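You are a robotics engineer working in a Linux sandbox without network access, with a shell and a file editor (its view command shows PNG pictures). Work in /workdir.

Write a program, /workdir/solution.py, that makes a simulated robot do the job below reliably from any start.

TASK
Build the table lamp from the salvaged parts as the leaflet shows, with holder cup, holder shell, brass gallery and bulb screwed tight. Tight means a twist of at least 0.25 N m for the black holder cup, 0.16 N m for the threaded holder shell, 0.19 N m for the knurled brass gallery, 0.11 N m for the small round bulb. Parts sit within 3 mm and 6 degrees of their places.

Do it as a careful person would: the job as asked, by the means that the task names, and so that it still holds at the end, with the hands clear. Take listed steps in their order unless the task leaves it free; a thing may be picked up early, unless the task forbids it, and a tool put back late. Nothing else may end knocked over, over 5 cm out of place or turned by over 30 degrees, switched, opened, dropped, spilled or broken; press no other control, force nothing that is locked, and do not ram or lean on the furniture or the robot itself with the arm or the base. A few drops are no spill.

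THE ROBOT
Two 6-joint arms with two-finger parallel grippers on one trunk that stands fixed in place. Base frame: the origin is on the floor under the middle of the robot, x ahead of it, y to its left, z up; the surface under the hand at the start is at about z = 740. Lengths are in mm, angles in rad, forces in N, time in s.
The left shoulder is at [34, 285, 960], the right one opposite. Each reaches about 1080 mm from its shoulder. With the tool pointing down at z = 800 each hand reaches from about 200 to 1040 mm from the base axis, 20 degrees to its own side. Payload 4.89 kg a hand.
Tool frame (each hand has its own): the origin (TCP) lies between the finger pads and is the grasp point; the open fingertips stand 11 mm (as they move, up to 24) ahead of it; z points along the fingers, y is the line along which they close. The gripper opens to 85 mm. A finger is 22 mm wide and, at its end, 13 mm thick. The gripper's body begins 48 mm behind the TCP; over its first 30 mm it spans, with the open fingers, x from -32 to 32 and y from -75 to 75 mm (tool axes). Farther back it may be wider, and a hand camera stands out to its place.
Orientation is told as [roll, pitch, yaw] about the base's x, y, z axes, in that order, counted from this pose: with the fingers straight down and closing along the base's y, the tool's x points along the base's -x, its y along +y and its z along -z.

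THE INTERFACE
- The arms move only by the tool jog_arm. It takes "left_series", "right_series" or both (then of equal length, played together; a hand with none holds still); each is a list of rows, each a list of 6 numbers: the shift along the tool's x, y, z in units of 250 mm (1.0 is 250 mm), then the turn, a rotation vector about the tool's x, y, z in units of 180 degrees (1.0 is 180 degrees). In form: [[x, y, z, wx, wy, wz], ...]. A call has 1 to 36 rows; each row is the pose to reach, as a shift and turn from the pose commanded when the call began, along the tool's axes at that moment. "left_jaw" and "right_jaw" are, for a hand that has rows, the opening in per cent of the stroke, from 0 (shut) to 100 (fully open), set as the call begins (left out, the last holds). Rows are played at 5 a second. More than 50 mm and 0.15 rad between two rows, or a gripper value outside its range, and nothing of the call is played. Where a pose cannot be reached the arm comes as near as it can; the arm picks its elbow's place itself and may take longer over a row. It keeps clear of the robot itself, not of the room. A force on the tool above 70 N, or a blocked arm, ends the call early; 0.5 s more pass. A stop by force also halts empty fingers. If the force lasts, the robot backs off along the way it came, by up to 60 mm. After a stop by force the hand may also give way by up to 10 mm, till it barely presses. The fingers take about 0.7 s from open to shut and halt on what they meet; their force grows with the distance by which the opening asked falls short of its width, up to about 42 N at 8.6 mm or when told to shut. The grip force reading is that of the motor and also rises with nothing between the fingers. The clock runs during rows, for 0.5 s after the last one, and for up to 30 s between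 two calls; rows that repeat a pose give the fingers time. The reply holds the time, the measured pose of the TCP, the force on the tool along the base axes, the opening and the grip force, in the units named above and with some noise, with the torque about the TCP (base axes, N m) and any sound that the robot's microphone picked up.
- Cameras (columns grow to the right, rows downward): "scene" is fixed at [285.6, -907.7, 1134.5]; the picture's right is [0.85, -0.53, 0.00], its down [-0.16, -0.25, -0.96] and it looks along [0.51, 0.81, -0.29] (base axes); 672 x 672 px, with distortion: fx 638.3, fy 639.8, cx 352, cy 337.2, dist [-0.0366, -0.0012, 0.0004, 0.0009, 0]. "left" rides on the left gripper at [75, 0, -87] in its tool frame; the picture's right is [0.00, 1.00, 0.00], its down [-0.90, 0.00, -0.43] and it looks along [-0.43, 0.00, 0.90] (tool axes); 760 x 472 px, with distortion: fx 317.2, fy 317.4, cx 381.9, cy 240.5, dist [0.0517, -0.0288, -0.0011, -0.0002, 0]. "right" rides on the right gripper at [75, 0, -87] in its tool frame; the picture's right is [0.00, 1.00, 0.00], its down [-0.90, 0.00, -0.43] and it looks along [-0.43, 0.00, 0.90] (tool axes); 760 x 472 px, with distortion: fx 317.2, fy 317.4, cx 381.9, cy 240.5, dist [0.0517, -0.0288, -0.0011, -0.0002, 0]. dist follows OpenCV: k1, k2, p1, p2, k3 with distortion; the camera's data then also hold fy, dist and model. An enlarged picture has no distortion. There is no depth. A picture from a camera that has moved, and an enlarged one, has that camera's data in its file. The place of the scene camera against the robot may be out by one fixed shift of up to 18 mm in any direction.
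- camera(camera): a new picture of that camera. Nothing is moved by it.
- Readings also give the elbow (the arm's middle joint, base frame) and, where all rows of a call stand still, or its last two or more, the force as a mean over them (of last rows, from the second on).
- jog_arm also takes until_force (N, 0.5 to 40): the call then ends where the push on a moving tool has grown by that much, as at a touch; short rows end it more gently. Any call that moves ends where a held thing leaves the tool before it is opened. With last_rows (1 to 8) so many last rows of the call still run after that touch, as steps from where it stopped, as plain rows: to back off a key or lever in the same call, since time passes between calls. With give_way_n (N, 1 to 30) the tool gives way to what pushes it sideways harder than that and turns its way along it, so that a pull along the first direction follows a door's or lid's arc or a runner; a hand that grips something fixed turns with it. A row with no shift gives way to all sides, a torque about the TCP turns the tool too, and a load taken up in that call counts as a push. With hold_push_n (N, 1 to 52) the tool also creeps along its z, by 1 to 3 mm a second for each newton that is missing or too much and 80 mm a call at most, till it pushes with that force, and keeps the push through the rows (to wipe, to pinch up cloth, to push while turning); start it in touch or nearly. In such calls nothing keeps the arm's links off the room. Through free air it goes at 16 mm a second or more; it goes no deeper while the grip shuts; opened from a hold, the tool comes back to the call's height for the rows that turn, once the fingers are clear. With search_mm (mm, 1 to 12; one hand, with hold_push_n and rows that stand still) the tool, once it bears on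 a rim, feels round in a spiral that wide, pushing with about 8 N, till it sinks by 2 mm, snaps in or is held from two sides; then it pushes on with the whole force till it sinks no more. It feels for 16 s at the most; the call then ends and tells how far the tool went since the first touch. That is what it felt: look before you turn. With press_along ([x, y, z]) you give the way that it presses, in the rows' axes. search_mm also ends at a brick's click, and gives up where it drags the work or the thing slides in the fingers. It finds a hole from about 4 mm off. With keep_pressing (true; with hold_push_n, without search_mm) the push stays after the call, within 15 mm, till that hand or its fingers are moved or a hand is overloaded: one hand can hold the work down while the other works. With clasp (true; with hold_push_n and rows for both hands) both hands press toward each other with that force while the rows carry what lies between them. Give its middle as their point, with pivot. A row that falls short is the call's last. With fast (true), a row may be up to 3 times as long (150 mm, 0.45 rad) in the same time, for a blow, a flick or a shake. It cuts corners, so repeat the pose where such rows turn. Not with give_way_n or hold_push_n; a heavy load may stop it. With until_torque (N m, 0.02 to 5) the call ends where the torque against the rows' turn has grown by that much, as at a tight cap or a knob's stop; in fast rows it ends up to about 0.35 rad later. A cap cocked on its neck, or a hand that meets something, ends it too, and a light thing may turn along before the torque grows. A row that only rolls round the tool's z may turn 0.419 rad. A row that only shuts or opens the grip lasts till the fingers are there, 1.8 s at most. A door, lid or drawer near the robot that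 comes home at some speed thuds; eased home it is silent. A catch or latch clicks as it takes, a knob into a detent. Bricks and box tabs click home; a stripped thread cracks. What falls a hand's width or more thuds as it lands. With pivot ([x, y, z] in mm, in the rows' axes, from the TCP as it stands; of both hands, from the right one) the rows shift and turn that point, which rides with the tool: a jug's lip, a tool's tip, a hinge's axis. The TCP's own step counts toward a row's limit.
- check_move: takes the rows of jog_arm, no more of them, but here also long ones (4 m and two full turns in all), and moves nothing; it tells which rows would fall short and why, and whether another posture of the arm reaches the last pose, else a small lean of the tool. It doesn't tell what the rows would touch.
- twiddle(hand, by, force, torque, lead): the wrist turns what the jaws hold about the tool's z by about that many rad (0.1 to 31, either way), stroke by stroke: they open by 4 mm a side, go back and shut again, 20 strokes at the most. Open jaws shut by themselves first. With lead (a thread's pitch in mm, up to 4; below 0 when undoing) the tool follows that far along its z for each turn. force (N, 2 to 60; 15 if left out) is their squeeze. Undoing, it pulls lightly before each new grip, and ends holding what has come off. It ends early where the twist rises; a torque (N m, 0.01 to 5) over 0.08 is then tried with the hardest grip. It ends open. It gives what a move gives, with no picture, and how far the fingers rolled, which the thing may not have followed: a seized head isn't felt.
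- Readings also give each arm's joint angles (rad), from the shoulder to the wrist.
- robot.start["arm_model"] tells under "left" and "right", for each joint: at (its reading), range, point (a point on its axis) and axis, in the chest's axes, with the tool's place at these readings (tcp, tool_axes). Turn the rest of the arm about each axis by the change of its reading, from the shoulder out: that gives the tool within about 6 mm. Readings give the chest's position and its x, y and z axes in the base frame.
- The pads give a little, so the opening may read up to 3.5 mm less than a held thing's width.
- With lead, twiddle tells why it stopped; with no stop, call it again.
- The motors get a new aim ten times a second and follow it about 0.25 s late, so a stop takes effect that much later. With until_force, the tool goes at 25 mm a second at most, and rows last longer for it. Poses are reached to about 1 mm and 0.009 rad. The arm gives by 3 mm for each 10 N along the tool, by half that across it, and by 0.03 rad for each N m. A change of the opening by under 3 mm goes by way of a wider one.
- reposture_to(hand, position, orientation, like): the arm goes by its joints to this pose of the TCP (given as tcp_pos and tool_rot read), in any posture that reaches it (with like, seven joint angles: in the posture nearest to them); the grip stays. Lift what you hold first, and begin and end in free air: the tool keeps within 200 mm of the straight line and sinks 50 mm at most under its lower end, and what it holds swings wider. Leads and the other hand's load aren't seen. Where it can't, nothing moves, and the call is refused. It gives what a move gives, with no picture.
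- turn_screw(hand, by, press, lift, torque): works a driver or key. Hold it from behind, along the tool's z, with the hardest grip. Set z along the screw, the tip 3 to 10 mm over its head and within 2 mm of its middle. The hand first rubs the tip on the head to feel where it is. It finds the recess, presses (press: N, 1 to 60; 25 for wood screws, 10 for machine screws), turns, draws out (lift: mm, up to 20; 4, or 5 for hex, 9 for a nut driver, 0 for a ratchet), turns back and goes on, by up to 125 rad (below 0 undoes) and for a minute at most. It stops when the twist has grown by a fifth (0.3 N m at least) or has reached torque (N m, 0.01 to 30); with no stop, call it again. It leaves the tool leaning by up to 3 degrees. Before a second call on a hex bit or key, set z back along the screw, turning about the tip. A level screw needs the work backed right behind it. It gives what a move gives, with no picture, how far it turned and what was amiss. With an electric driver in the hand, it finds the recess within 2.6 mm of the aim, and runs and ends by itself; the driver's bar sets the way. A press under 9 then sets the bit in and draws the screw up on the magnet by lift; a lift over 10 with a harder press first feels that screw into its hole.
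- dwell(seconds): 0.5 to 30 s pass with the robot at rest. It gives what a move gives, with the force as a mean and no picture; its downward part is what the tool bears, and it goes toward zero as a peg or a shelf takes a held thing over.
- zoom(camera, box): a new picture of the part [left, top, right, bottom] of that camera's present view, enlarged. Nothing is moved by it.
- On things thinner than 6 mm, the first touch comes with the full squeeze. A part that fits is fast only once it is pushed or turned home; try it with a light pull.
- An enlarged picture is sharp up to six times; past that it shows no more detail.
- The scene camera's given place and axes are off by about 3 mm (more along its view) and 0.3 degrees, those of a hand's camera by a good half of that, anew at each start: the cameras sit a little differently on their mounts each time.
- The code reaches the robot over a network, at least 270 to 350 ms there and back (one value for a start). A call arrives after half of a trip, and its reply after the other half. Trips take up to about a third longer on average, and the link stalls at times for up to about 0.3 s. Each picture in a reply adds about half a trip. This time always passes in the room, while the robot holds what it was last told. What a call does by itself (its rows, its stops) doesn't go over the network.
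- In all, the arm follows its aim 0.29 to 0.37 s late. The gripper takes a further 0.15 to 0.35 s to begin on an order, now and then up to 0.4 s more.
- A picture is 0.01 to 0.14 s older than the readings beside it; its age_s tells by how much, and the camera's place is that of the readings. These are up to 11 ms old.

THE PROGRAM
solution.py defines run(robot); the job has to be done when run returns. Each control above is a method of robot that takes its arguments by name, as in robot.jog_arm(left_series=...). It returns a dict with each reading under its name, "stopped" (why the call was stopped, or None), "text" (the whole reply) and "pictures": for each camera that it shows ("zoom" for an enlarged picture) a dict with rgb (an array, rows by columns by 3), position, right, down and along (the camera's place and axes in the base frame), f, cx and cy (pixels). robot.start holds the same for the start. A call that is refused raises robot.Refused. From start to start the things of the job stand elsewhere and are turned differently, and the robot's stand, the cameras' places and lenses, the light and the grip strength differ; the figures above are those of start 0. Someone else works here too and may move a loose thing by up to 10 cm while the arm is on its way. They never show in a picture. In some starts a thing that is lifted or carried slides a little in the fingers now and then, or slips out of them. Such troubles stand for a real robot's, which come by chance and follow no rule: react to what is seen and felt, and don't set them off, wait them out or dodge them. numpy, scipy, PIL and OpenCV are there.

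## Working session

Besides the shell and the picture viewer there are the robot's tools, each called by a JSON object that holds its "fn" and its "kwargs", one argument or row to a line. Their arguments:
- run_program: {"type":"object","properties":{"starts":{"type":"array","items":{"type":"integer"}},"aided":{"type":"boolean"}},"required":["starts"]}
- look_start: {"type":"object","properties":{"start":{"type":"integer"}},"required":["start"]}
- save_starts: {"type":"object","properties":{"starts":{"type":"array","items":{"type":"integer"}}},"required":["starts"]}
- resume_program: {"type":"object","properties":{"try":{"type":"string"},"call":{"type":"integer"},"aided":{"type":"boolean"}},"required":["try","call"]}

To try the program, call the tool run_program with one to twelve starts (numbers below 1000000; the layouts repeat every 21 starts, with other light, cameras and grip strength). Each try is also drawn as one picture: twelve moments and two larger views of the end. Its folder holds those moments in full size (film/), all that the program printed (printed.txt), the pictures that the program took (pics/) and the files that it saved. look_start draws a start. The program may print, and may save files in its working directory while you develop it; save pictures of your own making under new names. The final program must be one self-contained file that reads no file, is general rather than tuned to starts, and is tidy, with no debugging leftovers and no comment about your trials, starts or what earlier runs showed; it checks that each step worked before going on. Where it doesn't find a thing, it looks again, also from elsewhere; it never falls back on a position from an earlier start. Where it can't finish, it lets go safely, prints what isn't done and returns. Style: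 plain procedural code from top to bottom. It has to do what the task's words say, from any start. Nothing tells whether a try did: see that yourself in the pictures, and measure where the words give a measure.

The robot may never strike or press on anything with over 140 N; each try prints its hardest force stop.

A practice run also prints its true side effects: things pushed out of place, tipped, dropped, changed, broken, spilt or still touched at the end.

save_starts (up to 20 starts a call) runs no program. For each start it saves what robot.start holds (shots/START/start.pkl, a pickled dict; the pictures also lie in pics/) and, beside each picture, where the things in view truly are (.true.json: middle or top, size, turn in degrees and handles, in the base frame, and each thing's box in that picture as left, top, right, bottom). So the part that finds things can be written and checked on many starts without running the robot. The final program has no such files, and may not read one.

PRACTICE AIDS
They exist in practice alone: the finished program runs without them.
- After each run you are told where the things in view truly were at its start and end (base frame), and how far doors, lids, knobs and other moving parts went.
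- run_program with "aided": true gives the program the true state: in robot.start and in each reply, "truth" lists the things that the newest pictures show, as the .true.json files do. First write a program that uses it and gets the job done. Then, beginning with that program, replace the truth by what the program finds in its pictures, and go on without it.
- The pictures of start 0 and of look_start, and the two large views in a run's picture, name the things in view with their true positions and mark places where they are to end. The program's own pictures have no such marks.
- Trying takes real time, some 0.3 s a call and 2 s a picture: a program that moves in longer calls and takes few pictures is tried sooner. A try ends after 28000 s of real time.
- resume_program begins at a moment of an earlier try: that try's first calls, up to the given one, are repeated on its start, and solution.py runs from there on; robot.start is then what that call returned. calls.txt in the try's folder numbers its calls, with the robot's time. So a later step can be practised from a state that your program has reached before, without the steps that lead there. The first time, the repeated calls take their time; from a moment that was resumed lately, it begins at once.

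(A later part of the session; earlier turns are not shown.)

{"fn": "run_program", "kwargs": {
  "starts": [210,211,212,213,214,215,216,217,218,219,220,221]
}}

```text
start 210: the program ran to its end; ended at 909 s after 453 calls; force stops 0; side effects: none; picture: runs/021_start210/film.png
truly, at the start (base frame, mm): cast iron lamp base middle [823.0, -72.0, 816.0], turned -95.0 degrees; brass foot cup middle [749.0, 319.0, 746.0], turned 39.0 degrees; turned oak barrel middle [665.0, -306.0, 752.0], turned 100.0 degrees; brown reel insulator middle [726.0, 192.0, 754.0], turned -59.0 degrees; white porcelain disc middle [725.0, -197.0, 747.0], turned -7.0 degrees; green glazed ball middle [618.0, -41.0, 754.0], turned 66.0 degrees; brass neck sleeve middle [651.0, -177.0, 747.0], turned -59.0 degrees; porcelain holder insert middle [816.0, -354.0, 753.0], turned -23.0 degrees; cream glass shade middle [701.0, -484.0, 780.0], turned -121.0 degrees; black holder cup middle [778.0, -278.0, 754.0], turned 74.0 degrees; threaded holder shell middle [854.0, 147.0, 759.0], turned -60.0 degrees; knurled brass gallery middle [904.0, -454.0, 748.0], turned 14.0 degrees; small round bulb middle [711.0, -22.0, 776.0], turned 88.0 degrees
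truly, at the end (base frame, mm): cast iron lamp base middle [823.0, -72.0, 816.0], turned -96.0 degrees; brass foot cup middle [820.0, -71.0, 768.0], turned 69.0 degrees; turned oak barrel middle [821.0, -71.0, 786.0], turned 109.0 degrees; brown reel insulator middle [821.0, -71.0, 812.0], turned -58.0 degrees; white porcelain disc middle [822.0, -71.0, 833.0], turned -6.0 degrees; green glazed ball middle [821.0, -71.0, 854.0], turned 65.0 degrees; brass neck sleeve middle [821.0, -71.0, 875.0], turned -57.0 degrees; porcelain holder insert middle [821.0, -71.0, 905.0], turned -28.0 degrees; cream glass shade middle [821.0, -72.0, 969.0], turned -120.0 degrees; black holder cup middle [821.0, -71.0, 896.0], turned 41.0 degrees; threaded holder shell middle [821.0, -71.0, 923.0], turned -68.0 degrees; knurled brass gallery middle [821.0, -71.0, 927.0], turned -179.0 degrees; small round bulb middle [821.0, -71.0, 957.0], turned 87.0 degrees
The holder cup is screwed home; the twist reads 0.31 N m.
The shell is screwed home; the twist reads 0.28 N m.
The gallery is screwed home; the twist reads 0.28 N m.
The bulb is screwed home; the twist reads 0.23 N m.
The lamp is built.

start 211: the program ran to its end; ended at 856 s after 460 calls; force stops 0; side effects: none; picture: runs/021_start211/film.png
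truly, at the start (base frame, mm): cast iron lamp base middle [838.0, -111.0, 816.0], turned 95.0 degrees; brass foot cup middle [791.0, 65.0, 746.0], turned 35.0 degrees; turned oak barrel middle [665.0, -163.0, 752.0], turned -111.0 degrees; brown reel insulator middle [684.0, -36.0, 754.0], turned 152.0 degrees; white porcelain disc middle [785.0, -298.0, 747.0], turned -112.0 degrees; green glazed ball middle [693.0, 126.0, 754.0], turned 105.0 degrees; brass neck sleeve middle [873.0, 129.0, 747.0], turned 13.0 degrees; porcelain holder insert middle [635.0, -257.0, 753.0], turned 123.0 degrees; cream glass shade middle [681.0, -481.0, 780.0], turned 54.0 degrees; black holder cup middle [876.0, -246.0, 754.0], turned 40.0 degrees; threaded holder shell middle [662.0, 59.0, 759.0], turned 11.0 degrees; knurled brass gallery middle [687.0, -367.0, 748.0], turned -124.0 degrees; small round bulb middle [827.0, 194.0, 776.0], turned -64.0 degrees; lamp leaflet middle [1078.0, -248.0, 873.0], turned -86.0 degrees
truly, at the end (base frame, mm): cast iron lamp base middle [838.0, -111.0, 816.0], turned 95.0 degrees; brass foot cup middle [841.0, -111.0, 768.0], turned 46.0 degrees; turned oak barrel middle [841.0, -111.0, 786.0], turned -123.0 degrees; brown reel insulator middle [840.0, -111.0, 812.0], turned 144.0 degrees; white porcelain disc middle [840.0, -110.0, 833.0], turned -113.0 degrees; green glazed ball middle [840.0, -111.0, 854.0], turned 105.0 degrees; brass neck sleeve middle [840.0, -111.0, 875.0], turned -37.0 degrees; cream glass shade middle [841.0, -111.0, 969.0], turned 54.0 degrees; black holder cup middle [840.0, -111.0, 896.0], turned -1.0 degrees; threaded holder shell middle [840.0, -111.0, 923.0], turned -3.0 degrees; knurled brass gallery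 middle [840.0, -111.0, 927.0], turned 44.0 degrees; small round bulb middle [840.0, -111.0, 957.0], turned -64.0 degrees
The holder cup is screwed home; the twist reads 0.28 N m.
The shell is screwed home; the twist reads 0.26 N m.
The gallery is screwed home; the twist reads 0.26 N m.
The bulb is screwed home; the twist reads 0.17 N m.
The lamp is built.

start 212: the program ran to its end; ended at 849 s after 466 calls; force stops 0; side effects: none; picture: runs/021_start212/film.png
truly, at the start (base frame, mm): cast iron lamp base middle [840.0, -153.0, 816.0], turned -106.0 degrees; brass foot cup middle [602.0, -87.0, 746.0], turned 43.0 degrees; turned oak barrel middle [844.0, -507.0, 752.0], turned 137.0 degrees; brown reel insulator middle [828.0, 136.0, 754.0], turned -65.0 degrees; white porcelain disc middle [857.0, -417.0, 747.0], turned -78.0 degrees; green glazed ball middle [688.0, -36.0, 754.0], turned 101.0 degrees; brass neck sleeve middle [710.0, -172.0, 747.0], turned 128.0 degrees; porcelain holder insert middle [660.0, -403.0, 753.0], turned -114.0 degrees; cream glass shade middle [630.0, -261.0, 780.0], turned -58.0 degrees; black holder cup middle [737.0, -285.0, 754.0], turned 102.0 degrees; threaded holder shell middle [707.0, 196.0, 759.0], turned -85.0 degrees; knurled brass gallery middle [742.0, -547.0, 748.0], turned 150.0 degrees; small round bulb middle [719.0, 42.0, 776.0], turned 19.0 degrees; wooden bulb stand middle [880.0, -10.0, 751.0], turned -90.0 degrees
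truly, at the end (base frame, mm): cast iron lamp base middle [840.0, -152.0, 816.0], turned -108.0 degrees; brass foot cup middle [838.0, -150.0, 768.0], turned 61.0 degrees; turned oak barrel middle [839.0, -151.0, 786.0], turned 135.0 degrees; brown reel insulator middle [838.0, -150.0, 812.0], turned -66.0 degrees; white porcelain disc middle [838.0, -151.0, 833.0], turned -80.0 degrees; green glazed ball middle [839.0, -151.0, 854.0], turned 99.0 degrees; brass neck sleeve middle [839.0, -151.0, 875.0], turned 126.0 degrees; cream glass shade middle [839.0, -151.0, 969.0], turned -58.0 degrees; black holder cup middle [838.0, -151.0, 896.0], turned 60.0 degrees; threaded holder shell middle [838.0, -151.0, 923.0], turned -119.0 degrees; knurled brass gallery middle [838.0, -151.0, 927.0], turned -40.0 degrees; small round bulb middle [838.0, -151.0, 957.0], turned 14.0 degrees
The holder cup is screwed home; the twist reads 0.30 N m.
The shell is screwed home; the twist reads 0.27 N m.
The gallery is screwed home; the twist reads 0.30 N m.
The bulb is screwed home; the twist reads 0.21 N m.
The lamp is built.

start 213: the program ran to its end; ended at 862 s after 484 calls; force stops 0; side effects: none; picture: runs/021_start213/film.png
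truly, at the start (base frame, mm): cast iron lamp base middle [718.0, -187.0, 816.0], turned -86.0 degrees; brass foot cup middle [762.0, 83.0, 746.0], turned -170.0 degrees; turned oak barrel middle [767.0, -518.0, 752.0], turned 31.0 degrees; brown reel insulator middle [889.0, 197.0, 754.0], turned 49.0 degrees; white porcelain disc middle [860.0, -278.0, 747.0], turned -126.0 degrees; green glazed ball middle [876.0, -158.0, 754.0], turned 116.0 degrees; brass neck sleeve middle [609.0, -26.0, 747.0], turned 31.0 degrees; porcelain holder insert middle [757.0, -449.0, 753.0], turned -173.0 degrees; cream glass shade middle [663.0, -382.0, 780.0], turned -149.0 degrees; black holder cup middle [591.0, -125.0, 754.0], turned -26.0 degrees; threaded holder shell middle [737.0, 196.0, 759.0], turned 157.0 degrees; knurled brass gallery middle [789.0, -365.0, 748.0], turned -72.0 degrees; small round bulb middle [716.0, -22.0, 776.0], turned -10.0 degrees; wooden bulb stand middle [880.0, -10.0, 751.0], turned -90.0 degrees
truly, at the end (base frame, mm): cast iron lamp base middle [718.0, -187.0, 816.0], turned -87.0 degrees; brass foot cup middle [716.0, -188.0, 768.0], turned -171.0 degrees; turned oak barrel middle [715.0, -188.0, 786.0], turned 31.0 degrees; brown reel insulator middle [715.0, -188.0, 812.0], turned 49.0 degrees; white porcelain disc middle [715.0, -188.0, 833.0], turned -127.0 degrees; green glazed ball middle [716.0, -188.0, 854.0], turned 116.0 degrees; brass neck sleeve middle [716.0, -188.0, 875.0], turned 43.0 degrees; cream glass shade middle [716.0, -187.0, 969.0], turned -149.0 degrees; black holder cup middle [716.0, -187.0, 896.0], turned -75.0 degrees; threaded holder shell middle [716.0, -187.0, 923.0], turned 137.0 degrees; knurled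 brass gallery middle [716.0, -187.0, 927.0], turned 92.0 degrees; small round bulb middle [716.0, -187.0, 957.0], turned -24.0 degrees
The holder cup is screwed home; the twist reads 0.32 N m.
The shell is screwed home; the twist reads 0.26 N m.
The gallery is screwed home; the twist reads 0.27 N m.
The bulb is screwed home; the twist reads 0.19 N m.
The lamp is built.

start 214: the program ran to its end; ended at 958 s after 454 calls; force stops 0; side effects: none; picture: runs/021_start214/film.png
truly, at the start (base frame, mm): cast iron lamp base middle [731.0, -30.0, 816.0], turned -177.0 degrees; brass foot cup middle [791.0, 132.0, 746.0], turned -126.0 degrees; turned oak barrel middle [682.0, 107.0, 752.0], turned -47.0 degrees; brown reel insulator middle [859.0, 3.0, 754.0], turned 0.0 degrees; white porcelain disc middle [775.0, -408.0, 747.0], turned -88.0 degrees; green glazed ball middle [610.0, -105.0, 754.0], turned -18.0 degrees; brass neck sleeve middle [689.0, 224.0, 747.0], turned -108.0 degrees; porcelain holder insert middle [848.0, -250.0, 753.0], turned -124.0 degrees; cream glass shade middle [833.0, -168.0, 780.0], turned -48.0 degrees; black holder cup middle [742.0, -272.0, 754.0], turned -12.0 degrees; threaded holder shell middle [663.0, 380.0, 759.0], turned 71.0 degrees; knurled brass gallery middle [864.0, -357.0, 748.0], turned -151.0 degrees; small round bulb middle [824.0, 262.0, 776.0], turned -162.0 degrees
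truly, at the end (base frame, mm): cast iron lamp base middle [732.0, -27.0, 816.0], turned 180.0 degrees; brass foot cup middle [732.0, -25.0, 768.0], turned -128.0 degrees; turned oak barrel middle [732.0, -25.0, 786.0], turned -49.0 degrees; brown reel insulator middle [731.0, -25.0, 812.0], turned -4.0 degrees; white porcelain disc middle [731.0, -25.0, 833.0], turned -91.0 degrees; green glazed ball middle [732.0, -25.0, 854.0], turned -22.0 degrees; brass neck sleeve middle [732.0, -25.0, 875.0], turned -111.0 degrees; cream glass shade middle [732.0, -25.0, 969.0], turned -45.0 degrees; black holder cup middle [732.0, -25.0, 896.0], turned -49.0 degrees; threaded holder shell middle [732.0, -25.0, 923.0], turned 61.0 degrees; knurled brass gallery middle [732.0, -25.0, 927.0], turned 20.0 degrees; small round bulb middle [732.0, -25.0, 957.0], turned -162.0 degrees
The holder cup is screwed home; the twist reads 0.33 N m.
The shell is screwed home; the twist reads 0.33 N m.
The gallery is screwed home; the twist reads 0.28 N m.
The bulb is screwed home; the twist reads 0.17 N m.
The lamp is built.

start 215: the program ran to its end; ended at 1269 s after 614 calls; force stops 0; side effects: none; picture: runs/021_start215/film.png
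truly, at the start (base frame, mm): cast iron lamp base middle [854.0, 57.0, 816.0], turned -10.0 degrees; brass foot cup middle [851.0, 322.0, 746.0], turned 125.0 degrees; turned oak barrel middle [841.0, -173.0, 752.0], turned -110.0 degrees; brown reel insulator middle [634.0, 414.0, 754.0], turned -46.0 degrees; white porcelain disc middle [667.0, -149.0, 747.0], turned 23.0 degrees; green glazed ball middle [738.0, 71.0, 754.0], turned 90.0 degrees; brass neck sleeve middle [692.0, 324.0, 747.0], turned 124.0 degrees; porcelain holder insert middle [597.0, -18.0, 753.0], turned 64.0 degrees; cream glass shade middle [709.0, -308.0, 780.0], turned -50.0 degrees; black holder cup middle [916.0, -78.0, 754.0], turned -162.0 degrees; threaded holder shell middle [675.0, 146.0, 759.0], turned -170.0 degrees; knurled brass gallery middle [818.0, -93.0, 748.0], turned 13.0 degrees; small round bulb middle [693.0, 253.0, 776.0], turned 27.0 degrees; wooden bulb stand middle [880.0, 190.0, 751.0], turned -90.0 degrees
truly, at the end (base frame, mm): cast iron lamp base middle [700.0, -39.0, 816.0], turned -11.0 degrees; brass foot cup middle [699.0, -41.0, 768.0], turned 123.0 degrees; turned oak barrel middle [699.0, -40.0, 786.0], turned -105.0 degrees; brown reel insulator middle [700.0, -41.0, 812.0], turned 79.0 degrees; white porcelain disc middle [700.0, -41.0, 833.0], turned 23.0 degrees; green glazed ball middle [700.0, -41.0, 854.0], turned 89.0 degrees; brass neck sleeve middle [699.0, -40.0, 875.0], turned 120.0 degrees; cream glass shade middle [699.0, -41.0, 969.0], turned -50.0 degrees; black holder cup middle [700.0, -41.0, 896.0], turned 162.0 degrees; threaded holder shell middle [700.0, -41.0, 923.0], turned 178.0 degrees; knurled brass gallery middle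 [700.0, -41.0, 927.0], turned -178.0 degrees; small round bulb middle [700.0, -41.0, 957.0], turned 23.0 degrees
Trying again: the reel slipped out of the fingers
The holder cup is screwed home; the twist reads 0.31 N m.
The shell is screwed home; the twist reads 0.31 N m.
Trying again: the gallery slipped out of the fingers
The gallery is screwed home; the twist reads 0.30 N m.
The bulb is screwed home; the twist reads 0.20 N m.
The lamp is built.

start 216: the program ran to its end; ended at 962 s after 479 calls; force stops 0; side effects: none; picture: runs/021_start216/film.png
truly, at the start (base frame, mm): cast iron lamp base middle [728.0, -23.0, 816.0], turned -22.0 degrees; brass foot cup middle [694.0, 335.0, 746.0], turned -80.0 degrees; turned oak barrel middle [710.0, -373.0, 752.0], turned -171.0 degrees; brown reel insulator middle [707.0, 220.0, 754.0], turned 157.0 degrees; white porcelain disc middle [662.0, -190.0, 747.0], turned 2.0 degrees; green glazed ball middle [994.0, -60.0, 754.0], turned -121.0 degrees; brass neck sleeve middle [916.0, -92.0, 747.0], turned -111.0 degrees; porcelain holder insert middle [721.0, -486.0, 753.0], turned -155.0 degrees; cream glass shade middle [852.0, -243.0, 780.0], turned 95.0 degrees; black holder cup middle [758.0, -196.0, 754.0], turned 78.0 degrees; threaded holder shell middle [806.0, 157.0, 759.0], turned -137.0 degrees; knurled brass gallery middle [888.0, -373.0, 748.0], turned 8.0 degrees; small round bulb middle [863.0, 54.0, 776.0], turned 38.0 degrees
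truly, at the end (base frame, mm): cast iron lamp base middle [728.0, -23.0, 816.0], turned -22.0 degrees; brass foot cup middle [727.0, -26.0, 768.0], turned 1.0 degrees; turned oak barrel middle [727.0, -25.0, 786.0], turned 131.0 degrees; brown reel insulator middle [727.0, -24.0, 812.0], turned 157.0 degrees; white porcelain disc middle [727.0, -25.0, 833.0], turned 2.0 degrees; green glazed ball middle [727.0, -25.0, 854.0], turned -121.0 degrees; brass neck sleeve middle [726.0, -25.0, 875.0], turned -111.0 degrees; cream glass shade middle [727.0, -25.0, 969.0], turned 95.0 degrees; black holder cup middle [727.0, -25.0, 896.0], turned 30.0 degrees; threaded holder shell middle [727.0, -25.0, 923.0], turned -158.0 degrees; knurled brass gallery middle [727.0, -25.0, 927.0], turned 173.0 degrees; small round bulb middle [727.0, -25.0, 957.0], turned 36.0 degrees
The holder cup is screwed home; the twist reads 0.33 N m.
The shell is screwed home; the twist reads 0.30 N m.
The gallery is screwed home; the twist reads 0.30 N m.
The bulb is screwed home; the twist reads 0.21 N m.
The lamp is built.

start 217: the program ran to its end; ended at 1087 s after 549 calls; force stops 0; side effects: none; picture: runs/021_start217/film.png
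truly, at the start (base frame, mm): cast iron lamp base middle [856.0, 96.0, 816.0], turned -77.0 degrees; brass foot cup middle [749.0, 244.0, 746.0], turned -141.0 degrees; turned oak barrel middle [704.0, -227.0, 752.0], turned -141.0 degrees; brown reel insulator middle [892.0, 435.0, 754.0], turned -87.0 degrees; white porcelain disc middle [1024.0, 24.0, 747.0], turned -51.0 degrees; green glazed ball middle [1025.0, -69.0, 754.0], turned -136.0 degrees; brass neck sleeve middle [729.0, -43.0, 747.0], turned 51.0 degrees; porcelain holder insert middle [861.0, -229.0, 753.0], turned 80.0 degrees; cream glass shade middle [928.0, -85.0, 780.0], turned -22.0 degrees; black holder cup middle [793.0, -308.0, 754.0], turned -20.0 degrees; threaded holder shell middle [735.0, 363.0, 759.0], turned 22.0 degrees; knurled brass gallery middle [790.0, -177.0, 748.0], turned -4.0 degrees; small round bulb middle [927.0, 258.0, 776.0], turned -118.0 degrees; wooden bulb stand middle [980.0, 190.0, 751.0], turned -90.0 degrees
truly, at the end (base frame, mm): cast iron lamp base middle [821.0, 104.0, 816.0], turned -78.0 degrees; brass foot cup middle [818.0, 104.0, 768.0], turned -141.0 degrees; turned oak barrel middle [819.0, 102.0, 786.0], turned -141.0 degrees; brown reel insulator middle [819.0, 104.0, 812.0], turned -97.0 degrees; white porcelain disc middle [819.0, 103.0, 833.0], turned -50.0 degrees; green glazed ball middle [819.0, 104.0, 854.0], turned -128.0 degrees; brass neck sleeve middle [818.0, 103.0, 875.0], turned 67.0 degrees; cream glass shade middle [818.0, 104.0, 969.0], turned -47.0 degrees; black holder cup middle [819.0, 103.0, 896.0], turned -99.0 degrees; threaded holder shell middle [819.0, 103.0, 923.0], turned 18.0 degrees; knurled brass gallery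 middle [819.0, 103.0, 927.0], turned 174.0 degrees; small round bulb middle [819.0, 103.0, 957.0], turned -121.0 degrees
The holder cup is screwed home; the twist reads 0.33 N m.
The shell is screwed home; the twist reads 0.25 N m.
The gallery is screwed home; the twist reads 0.32 N m.
The bulb is screwed home; the twist reads 0.18 N m.
The lamp is built.

start 218: the program ran to its end; ended at 1148 s after 570 calls; force stops 0; side effects: none; picture: runs/021_start218/film.png
truly, at the start (base frame, mm): cast iron lamp base middle [761.0, -30.0, 816.0], turned 4.0 degrees; brass foot cup middle [735.0, 292.0, 746.0], turned -49.0 degrees; turned oak barrel middle [704.0, -155.0, 752.0], turned 94.0 degrees; brown reel insulator middle [923.0, 282.0, 754.0], turned 96.0 degrees; white porcelain disc middle [616.0, 85.0, 747.0], turned -29.0 degrees; green glazed ball middle [650.0, -4.0, 754.0], turned -68.0 degrees; brass neck sleeve middle [938.0, 23.0, 747.0], turned -177.0 degrees; porcelain holder insert middle [618.0, -243.0, 753.0], turned 59.0 degrees; cream glass shade middle [790.0, -181.0, 780.0], turned -122.0 degrees; black holder cup middle [882.0, -88.0, 754.0], turned -85.0 degrees; threaded holder shell middle [783.0, 97.0, 759.0], turned -122.0 degrees; knurled brass gallery middle [639.0, -398.0, 748.0], turned -82.0 degrees; small round bulb middle [944.0, 186.0, 776.0], turned 134.0 degrees; wooden bulb stand middle [880.0, 90.0, 751.0], turned -90.0 degrees
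truly, at the end (base frame, mm): cast iron lamp base middle [762.0, -27.0, 816.0], turned 1.0 degrees; brass foot cup middle [761.0, -30.0, 768.0], turned -78.0 degrees; turned oak barrel middle [761.0, -30.0, 786.0], turned 101.0 degrees; brown reel insulator middle [761.0, -30.0, 812.0], turned 92.0 degrees; white porcelain disc middle [761.0, -30.0, 833.0], turned -32.0 degrees; green glazed ball middle [762.0, -29.0, 854.0], turned -72.0 degrees; brass neck sleeve middle [762.0, -29.0, 875.0], turned 179.0 degrees; cream glass shade middle [761.0, -30.0, 969.0], turned -123.0 degrees; black holder cup middle [762.0, -29.0, 896.0], turned -126.0 degrees; threaded holder shell middle [762.0, -29.0, 923.0], turned -135.0 degrees; knurled brass gallery middle [762.0, -29.0, 927.0], turned 85.0 degrees; small round bulb middle [762.0, -29.0, 957.0], turned 130.0 degrees
Trying again: the foot cup slipped out of the fingers
The holder cup is screwed home; the twist reads 0.37 N m.
The shell is screwed home; the twist reads 0.26 N m.
The gallery is screwed home; the twist reads 0.30 N m.
The bulb is screwed home; the twist reads 0.15 N m.
The lamp is built.

start 219: the program ran to its end; ended at 878 s after 462 calls; force stops 0; side effects: none; picture: runs/021_start219/film.png
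truly, at the start (base frame, mm): cast iron lamp base middle [695.0, 155.0, 816.0], turned -173.0 degrees; brass foot cup middle [847.0, 1.0, 746.0], turned 176.0 degrees; turned oak barrel middle [713.0, -237.0, 752.0], turned -164.0 degrees; brown reel insulator middle [696.0, 317.0, 754.0], turned -119.0 degrees; white porcelain disc middle [684.0, -351.0, 747.0], turned -23.0 degrees; green glazed ball middle [567.0, 106.0, 754.0], turned 16.0 degrees; brass neck sleeve middle [657.0, -30.0, 747.0], turned 93.0 degrees; porcelain holder insert middle [565.0, -6.0, 753.0], turned -32.0 degrees; cream glass shade middle [611.0, -172.0, 780.0], turned 21.0 degrees; black holder cup middle [866.0, 88.0, 754.0], turned 142.0 degrees; threaded holder shell middle [800.0, 436.0, 759.0], turned -93.0 degrees; knurled brass gallery middle [760.0, -137.0, 748.0], turned 12.0 degrees; small round bulb middle [605.0, 276.0, 776.0], turned 167.0 degrees
truly, at the end (base frame, mm): cast iron lamp base middle [696.0, 155.0, 816.0], turned -173.0 degrees; brass foot cup middle [696.0, 158.0, 768.0], turned -171.0 degrees; turned oak barrel middle [695.0, 157.0, 786.0], turned 135.0 degrees; brown reel insulator middle [695.0, 158.0, 812.0], turned -80.0 degrees; white porcelain disc middle [695.0, 157.0, 833.0], turned -24.0 degrees; green glazed ball middle [695.0, 157.0, 854.0], turned 14.0 degrees; brass neck sleeve middle [696.0, 157.0, 875.0], turned 92.0 degrees; cream glass shade middle [694.0, 157.0, 969.0], turned 21.0 degrees; black holder cup middle [695.0, 157.0, 896.0], turned 110.0 degrees; threaded holder shell middle [695.0, 157.0, 923.0], turned -106.0 degrees; knurled brass gallery middle [695.0, 157.0, 927.0], turned 179.0 degrees; small round bulb middle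 [695.0, 157.0, 957.0], turned 163.0 degrees
The holder cup is screwed home; the twist reads 0.30 N m.
The shell is screwed home; the twist reads 0.25 N m.
The gallery is screwed home; the twist reads 0.29 N m.
The bulb is screwed home; the twist reads 0.14 N m.
The lamp is built.

start 220: the program ran to its end; ended at 1069 s after 537 calls; force stops 0; side effects: none; picture: runs/021_start220/film.png
truly, at the start (base frame, mm): cast iron lamp base middle [823.0, 47.0, 816.0], turned 11.0 degrees; brass foot cup middle [652.0, 117.0, 746.0], turned -104.0 degrees; turned oak barrel middle [680.0, -168.0, 752.0], turned 87.0 degrees; brown reel insulator middle [835.0, 185.0, 754.0], turned -137.0 degrees; white porcelain disc middle [807.0, -301.0, 747.0], turned -53.0 degrees; green glazed ball middle [739.0, 245.0, 754.0], turned 178.0 degrees; brass neck sleeve middle [888.0, 314.0, 747.0], turned -148.0 degrees; porcelain holder insert middle [718.0, -245.0, 753.0], turned -2.0 degrees; cream glass shade middle [890.0, -278.0, 780.0], turned -65.0 degrees; black holder cup middle [914.0, -86.0, 754.0], turned 29.0 degrees; threaded holder shell middle [680.0, 355.0, 759.0], turned 73.0 degrees; knurled brass gallery middle [695.0, -19.0, 748.0], turned -75.0 degrees; small round bulb middle [966.0, 92.0, 776.0], turned 138.0 degrees
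truly, at the end (base frame, mm): cast iron lamp base middle [797.0, 39.0, 816.0], turned 11.0 degrees; brass foot cup middle [798.0, 37.0, 768.0], turned -105.0 degrees; turned oak barrel middle [798.0, 37.0, 786.0], turned 90.0 degrees; brown reel insulator middle [798.0, 37.0, 812.0], turned -136.0 degrees; white porcelain disc middle [797.0, 36.0, 833.0], turned -53.0 degrees; green glazed ball middle [798.0, 37.0, 854.0], turned 178.0 degrees; brass neck sleeve middle [797.0, 37.0, 875.0], turned -148.0 degrees; cream glass shade middle [798.0, 37.0, 969.0], turned -75.0 degrees; black holder cup middle [797.0, 37.0, 896.0], turned -6.0 degrees; threaded holder shell middle [797.0, 37.0, 923.0], turned 65.0 degrees; knurled brass gallery middle [797.0, 37.0, 927.0], turned 88.0 degrees; small round bulb middle [797.0, 37.0, 957.0], turned 132.0 degrees
Trying again: the base slipped out of the fingers
The holder cup is screwed home; the twist reads 0.38 N m.
The shell is screwed home; the twist reads 0.23 N m.
The gallery is screwed home; the twist reads 0.30 N m.
The bulb is screwed home; the twist reads 0.16 N m.
The lamp is built.

start 221: the program ran to its end; ended at 904 s after 451 calls; force stops 0; side effects: none; picture: runs/021_start221/film.png
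truly, at the start (base frame, mm): cast iron lamp base middle [795.0, -39.0, 816.0], turned 173.0 degrees; brass foot cup middle [649.0, 241.0, 746.0], turned -86.0 degrees; turned oak barrel middle [679.0, -383.0, 752.0], turned 177.0 degrees; brown reel insulator middle [710.0, 125.0, 754.0], turned 122.0 degrees; white porcelain disc middle [664.0, -154.0, 747.0], turned 75.0 degrees; green glazed ball middle [631.0, 143.0, 754.0], turned -136.0 degrees; brass neck sleeve middle [608.0, 43.0, 747.0], turned 80.0 degrees; porcelain holder insert middle [633.0, -231.0, 753.0], turned -60.0 degrees; cream glass shade middle [761.0, -392.0, 780.0], turned 36.0 degrees; black holder cup middle [858.0, -249.0, 754.0], turned 65.0 degrees; threaded holder shell middle [763.0, 266.0, 759.0], turned 13.0 degrees; knurled brass gallery middle [717.0, -268.0, 748.0], turned 98.0 degrees; small round bulb middle [885.0, 193.0, 776.0], turned 141.0 degrees; wooden bulb stand middle [880.0, 90.0, 751.0], turned -90.0 degrees
truly, at the end (base frame, mm): cast iron lamp base middle [795.0, -39.0, 816.0], turned 173.0 degrees; brass foot cup middle [796.0, -37.0, 768.0], turned -86.0 degrees; turned oak barrel middle [795.0, -37.0, 786.0], turned 177.0 degrees; brown reel insulator middle [795.0, -38.0, 812.0], turned 122.0 degrees; white porcelain disc middle [795.0, -37.0, 833.0], turned 75.0 degrees; green glazed ball middle [795.0, -37.0, 854.0], turned -135.0 degrees; brass neck sleeve middle [795.0, -37.0, 875.0], turned 78.0 degrees; cream glass shade middle [794.0, -37.0, 969.0], turned 36.0 degrees; black holder cup middle [795.0, -37.0, 896.0], turned 36.0 degrees; threaded holder shell middle [795.0, -37.0, 923.0], turned 12.0 degrees; knurled brass gallery middle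 [795.0, -37.0, 927.0], turned -93.0 degrees; small round bulb middle [795.0, -37.0, 957.0], turned 151.0 degrees
The holder cup is screwed home; the twist reads 0.35 N m.
The shell is screwed home; the twist reads 0.26 N m.
The gallery is screwed home; the twist reads 0.22 N m.
The bulb is screwed home; the twist reads 0.18 N m.
The lamp is built.
```

```bash
cd /workdir && cp solution.py solution_v5.py.bak && ls runs/021_start210 runs/021_start210/film && cat > dev/ends.py <<'E'
import sys,glob,cv2,numpy as np,json,re
tiles=[]
for d in sys.argv[2:]:
    f=sorted(x for x in glob.glob(d+'/film/*') if x.endswith(('png','jpg')) and 'left' not in x and 'right' not in x)
    im=cv2.imread(d+'/film.png'); h,w=im.shape[:2]
    big=im[600:,:640].astype(int); m=(big[...,0]>200)&(big[...,2]>200)&(big[...,1]<90)
    last=cv2.imread([x for x in f if re.search(r'\d',x.split('/')[-1])][-1])
    ys,xs=np.nonzero(m); s=last.shape[0]/400
    cx,cy=(np.median(xs)-120)*s,np.median(ys)*s
    t=cv2.getRectSubPix(last,(150,200),(float(cx),float(cy))); t=cv2.resize(t,None,fx=2,fy=2,interpolation=cv2.INTER_CUBIC)
    cv2.putText(t,d[-3:],(4,20),0,0.7,(0,0,255),2); tiles.append(t)
while len(tiles)%6: tiles.append(0*tiles[0])
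cv2.imwrite(sys.argv[1],np.vstack([np.hstack(tiles[i:i+6]) for i in range(0,len(tiles),6)]))
E
python3 dev/ends.py pics/ends21.png runs/021_*
```

```text
runs/021_start210:
calls.txt
film
film.png
pics
printed.txt
solution.py

runs/021_start210/film:
00_0s.png
01_33s.png
02_100s.png
03_132s.png
04_172s.png
05_215s.png
06_306s.png
07_382s.png
08_474s.png
09_592s.png
10_813s.png
11_909s.png
```

View /workdir/pics/ends21.png

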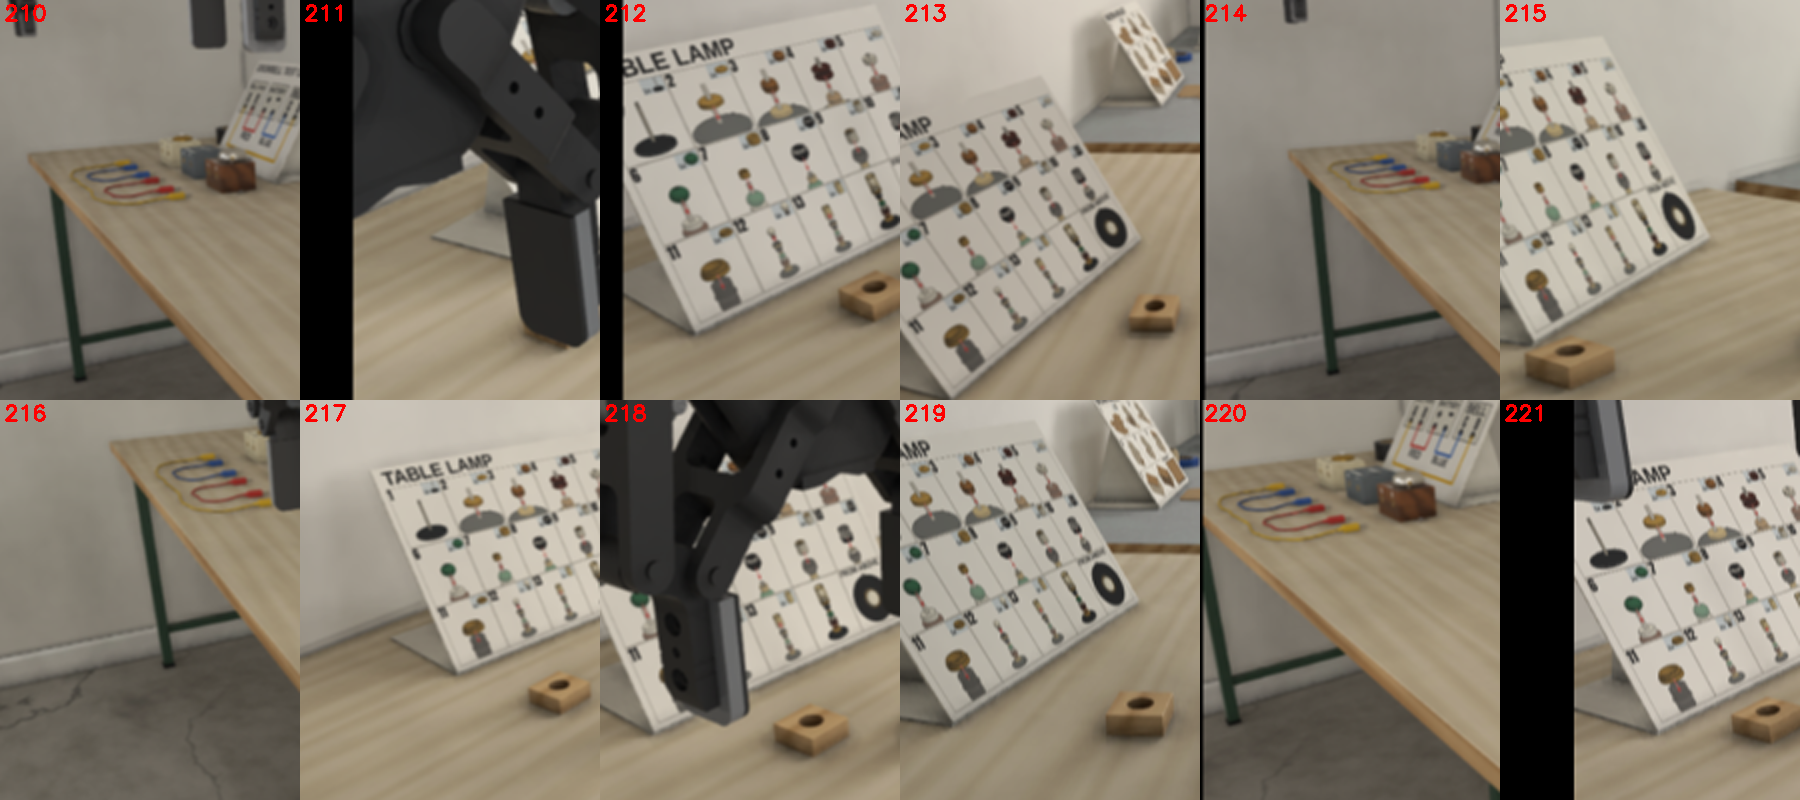

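```bash
cd /workdir && cat > dev/ends.py <<'E'
import sys,glob,cv2,numpy as np
tiles=[]
for d in sys.argv[2:]:
    last=cv2.imread(sorted(glob.glob(d+'/film/*.png'))[-1]); h,w=last.shape[:2]
    t=last[:, (w-h)//2:(w+h)//2]; t=t[int(.2*h):int(.85*h), int(.2*h):int(.85*h)]
    t=cv2.resize(t,(440,440),interpolation=cv2.INTER_CUBIC)
    cv2.putText(t,d[-3:],(4,20),0,0.7,(0,0,255),2); tiles.append(t)
while len(tiles)%4: tiles.append(0*tiles[0])
cv2.imwrite(sys.argv[1],np.vstack([np.hstack(tiles[i:i+4]) for i in range(0,len(tiles),4)])); print(h,w)
E
python3 dev/ends.py pics/ends21.png runs/021_*
```

```text
400 640
```

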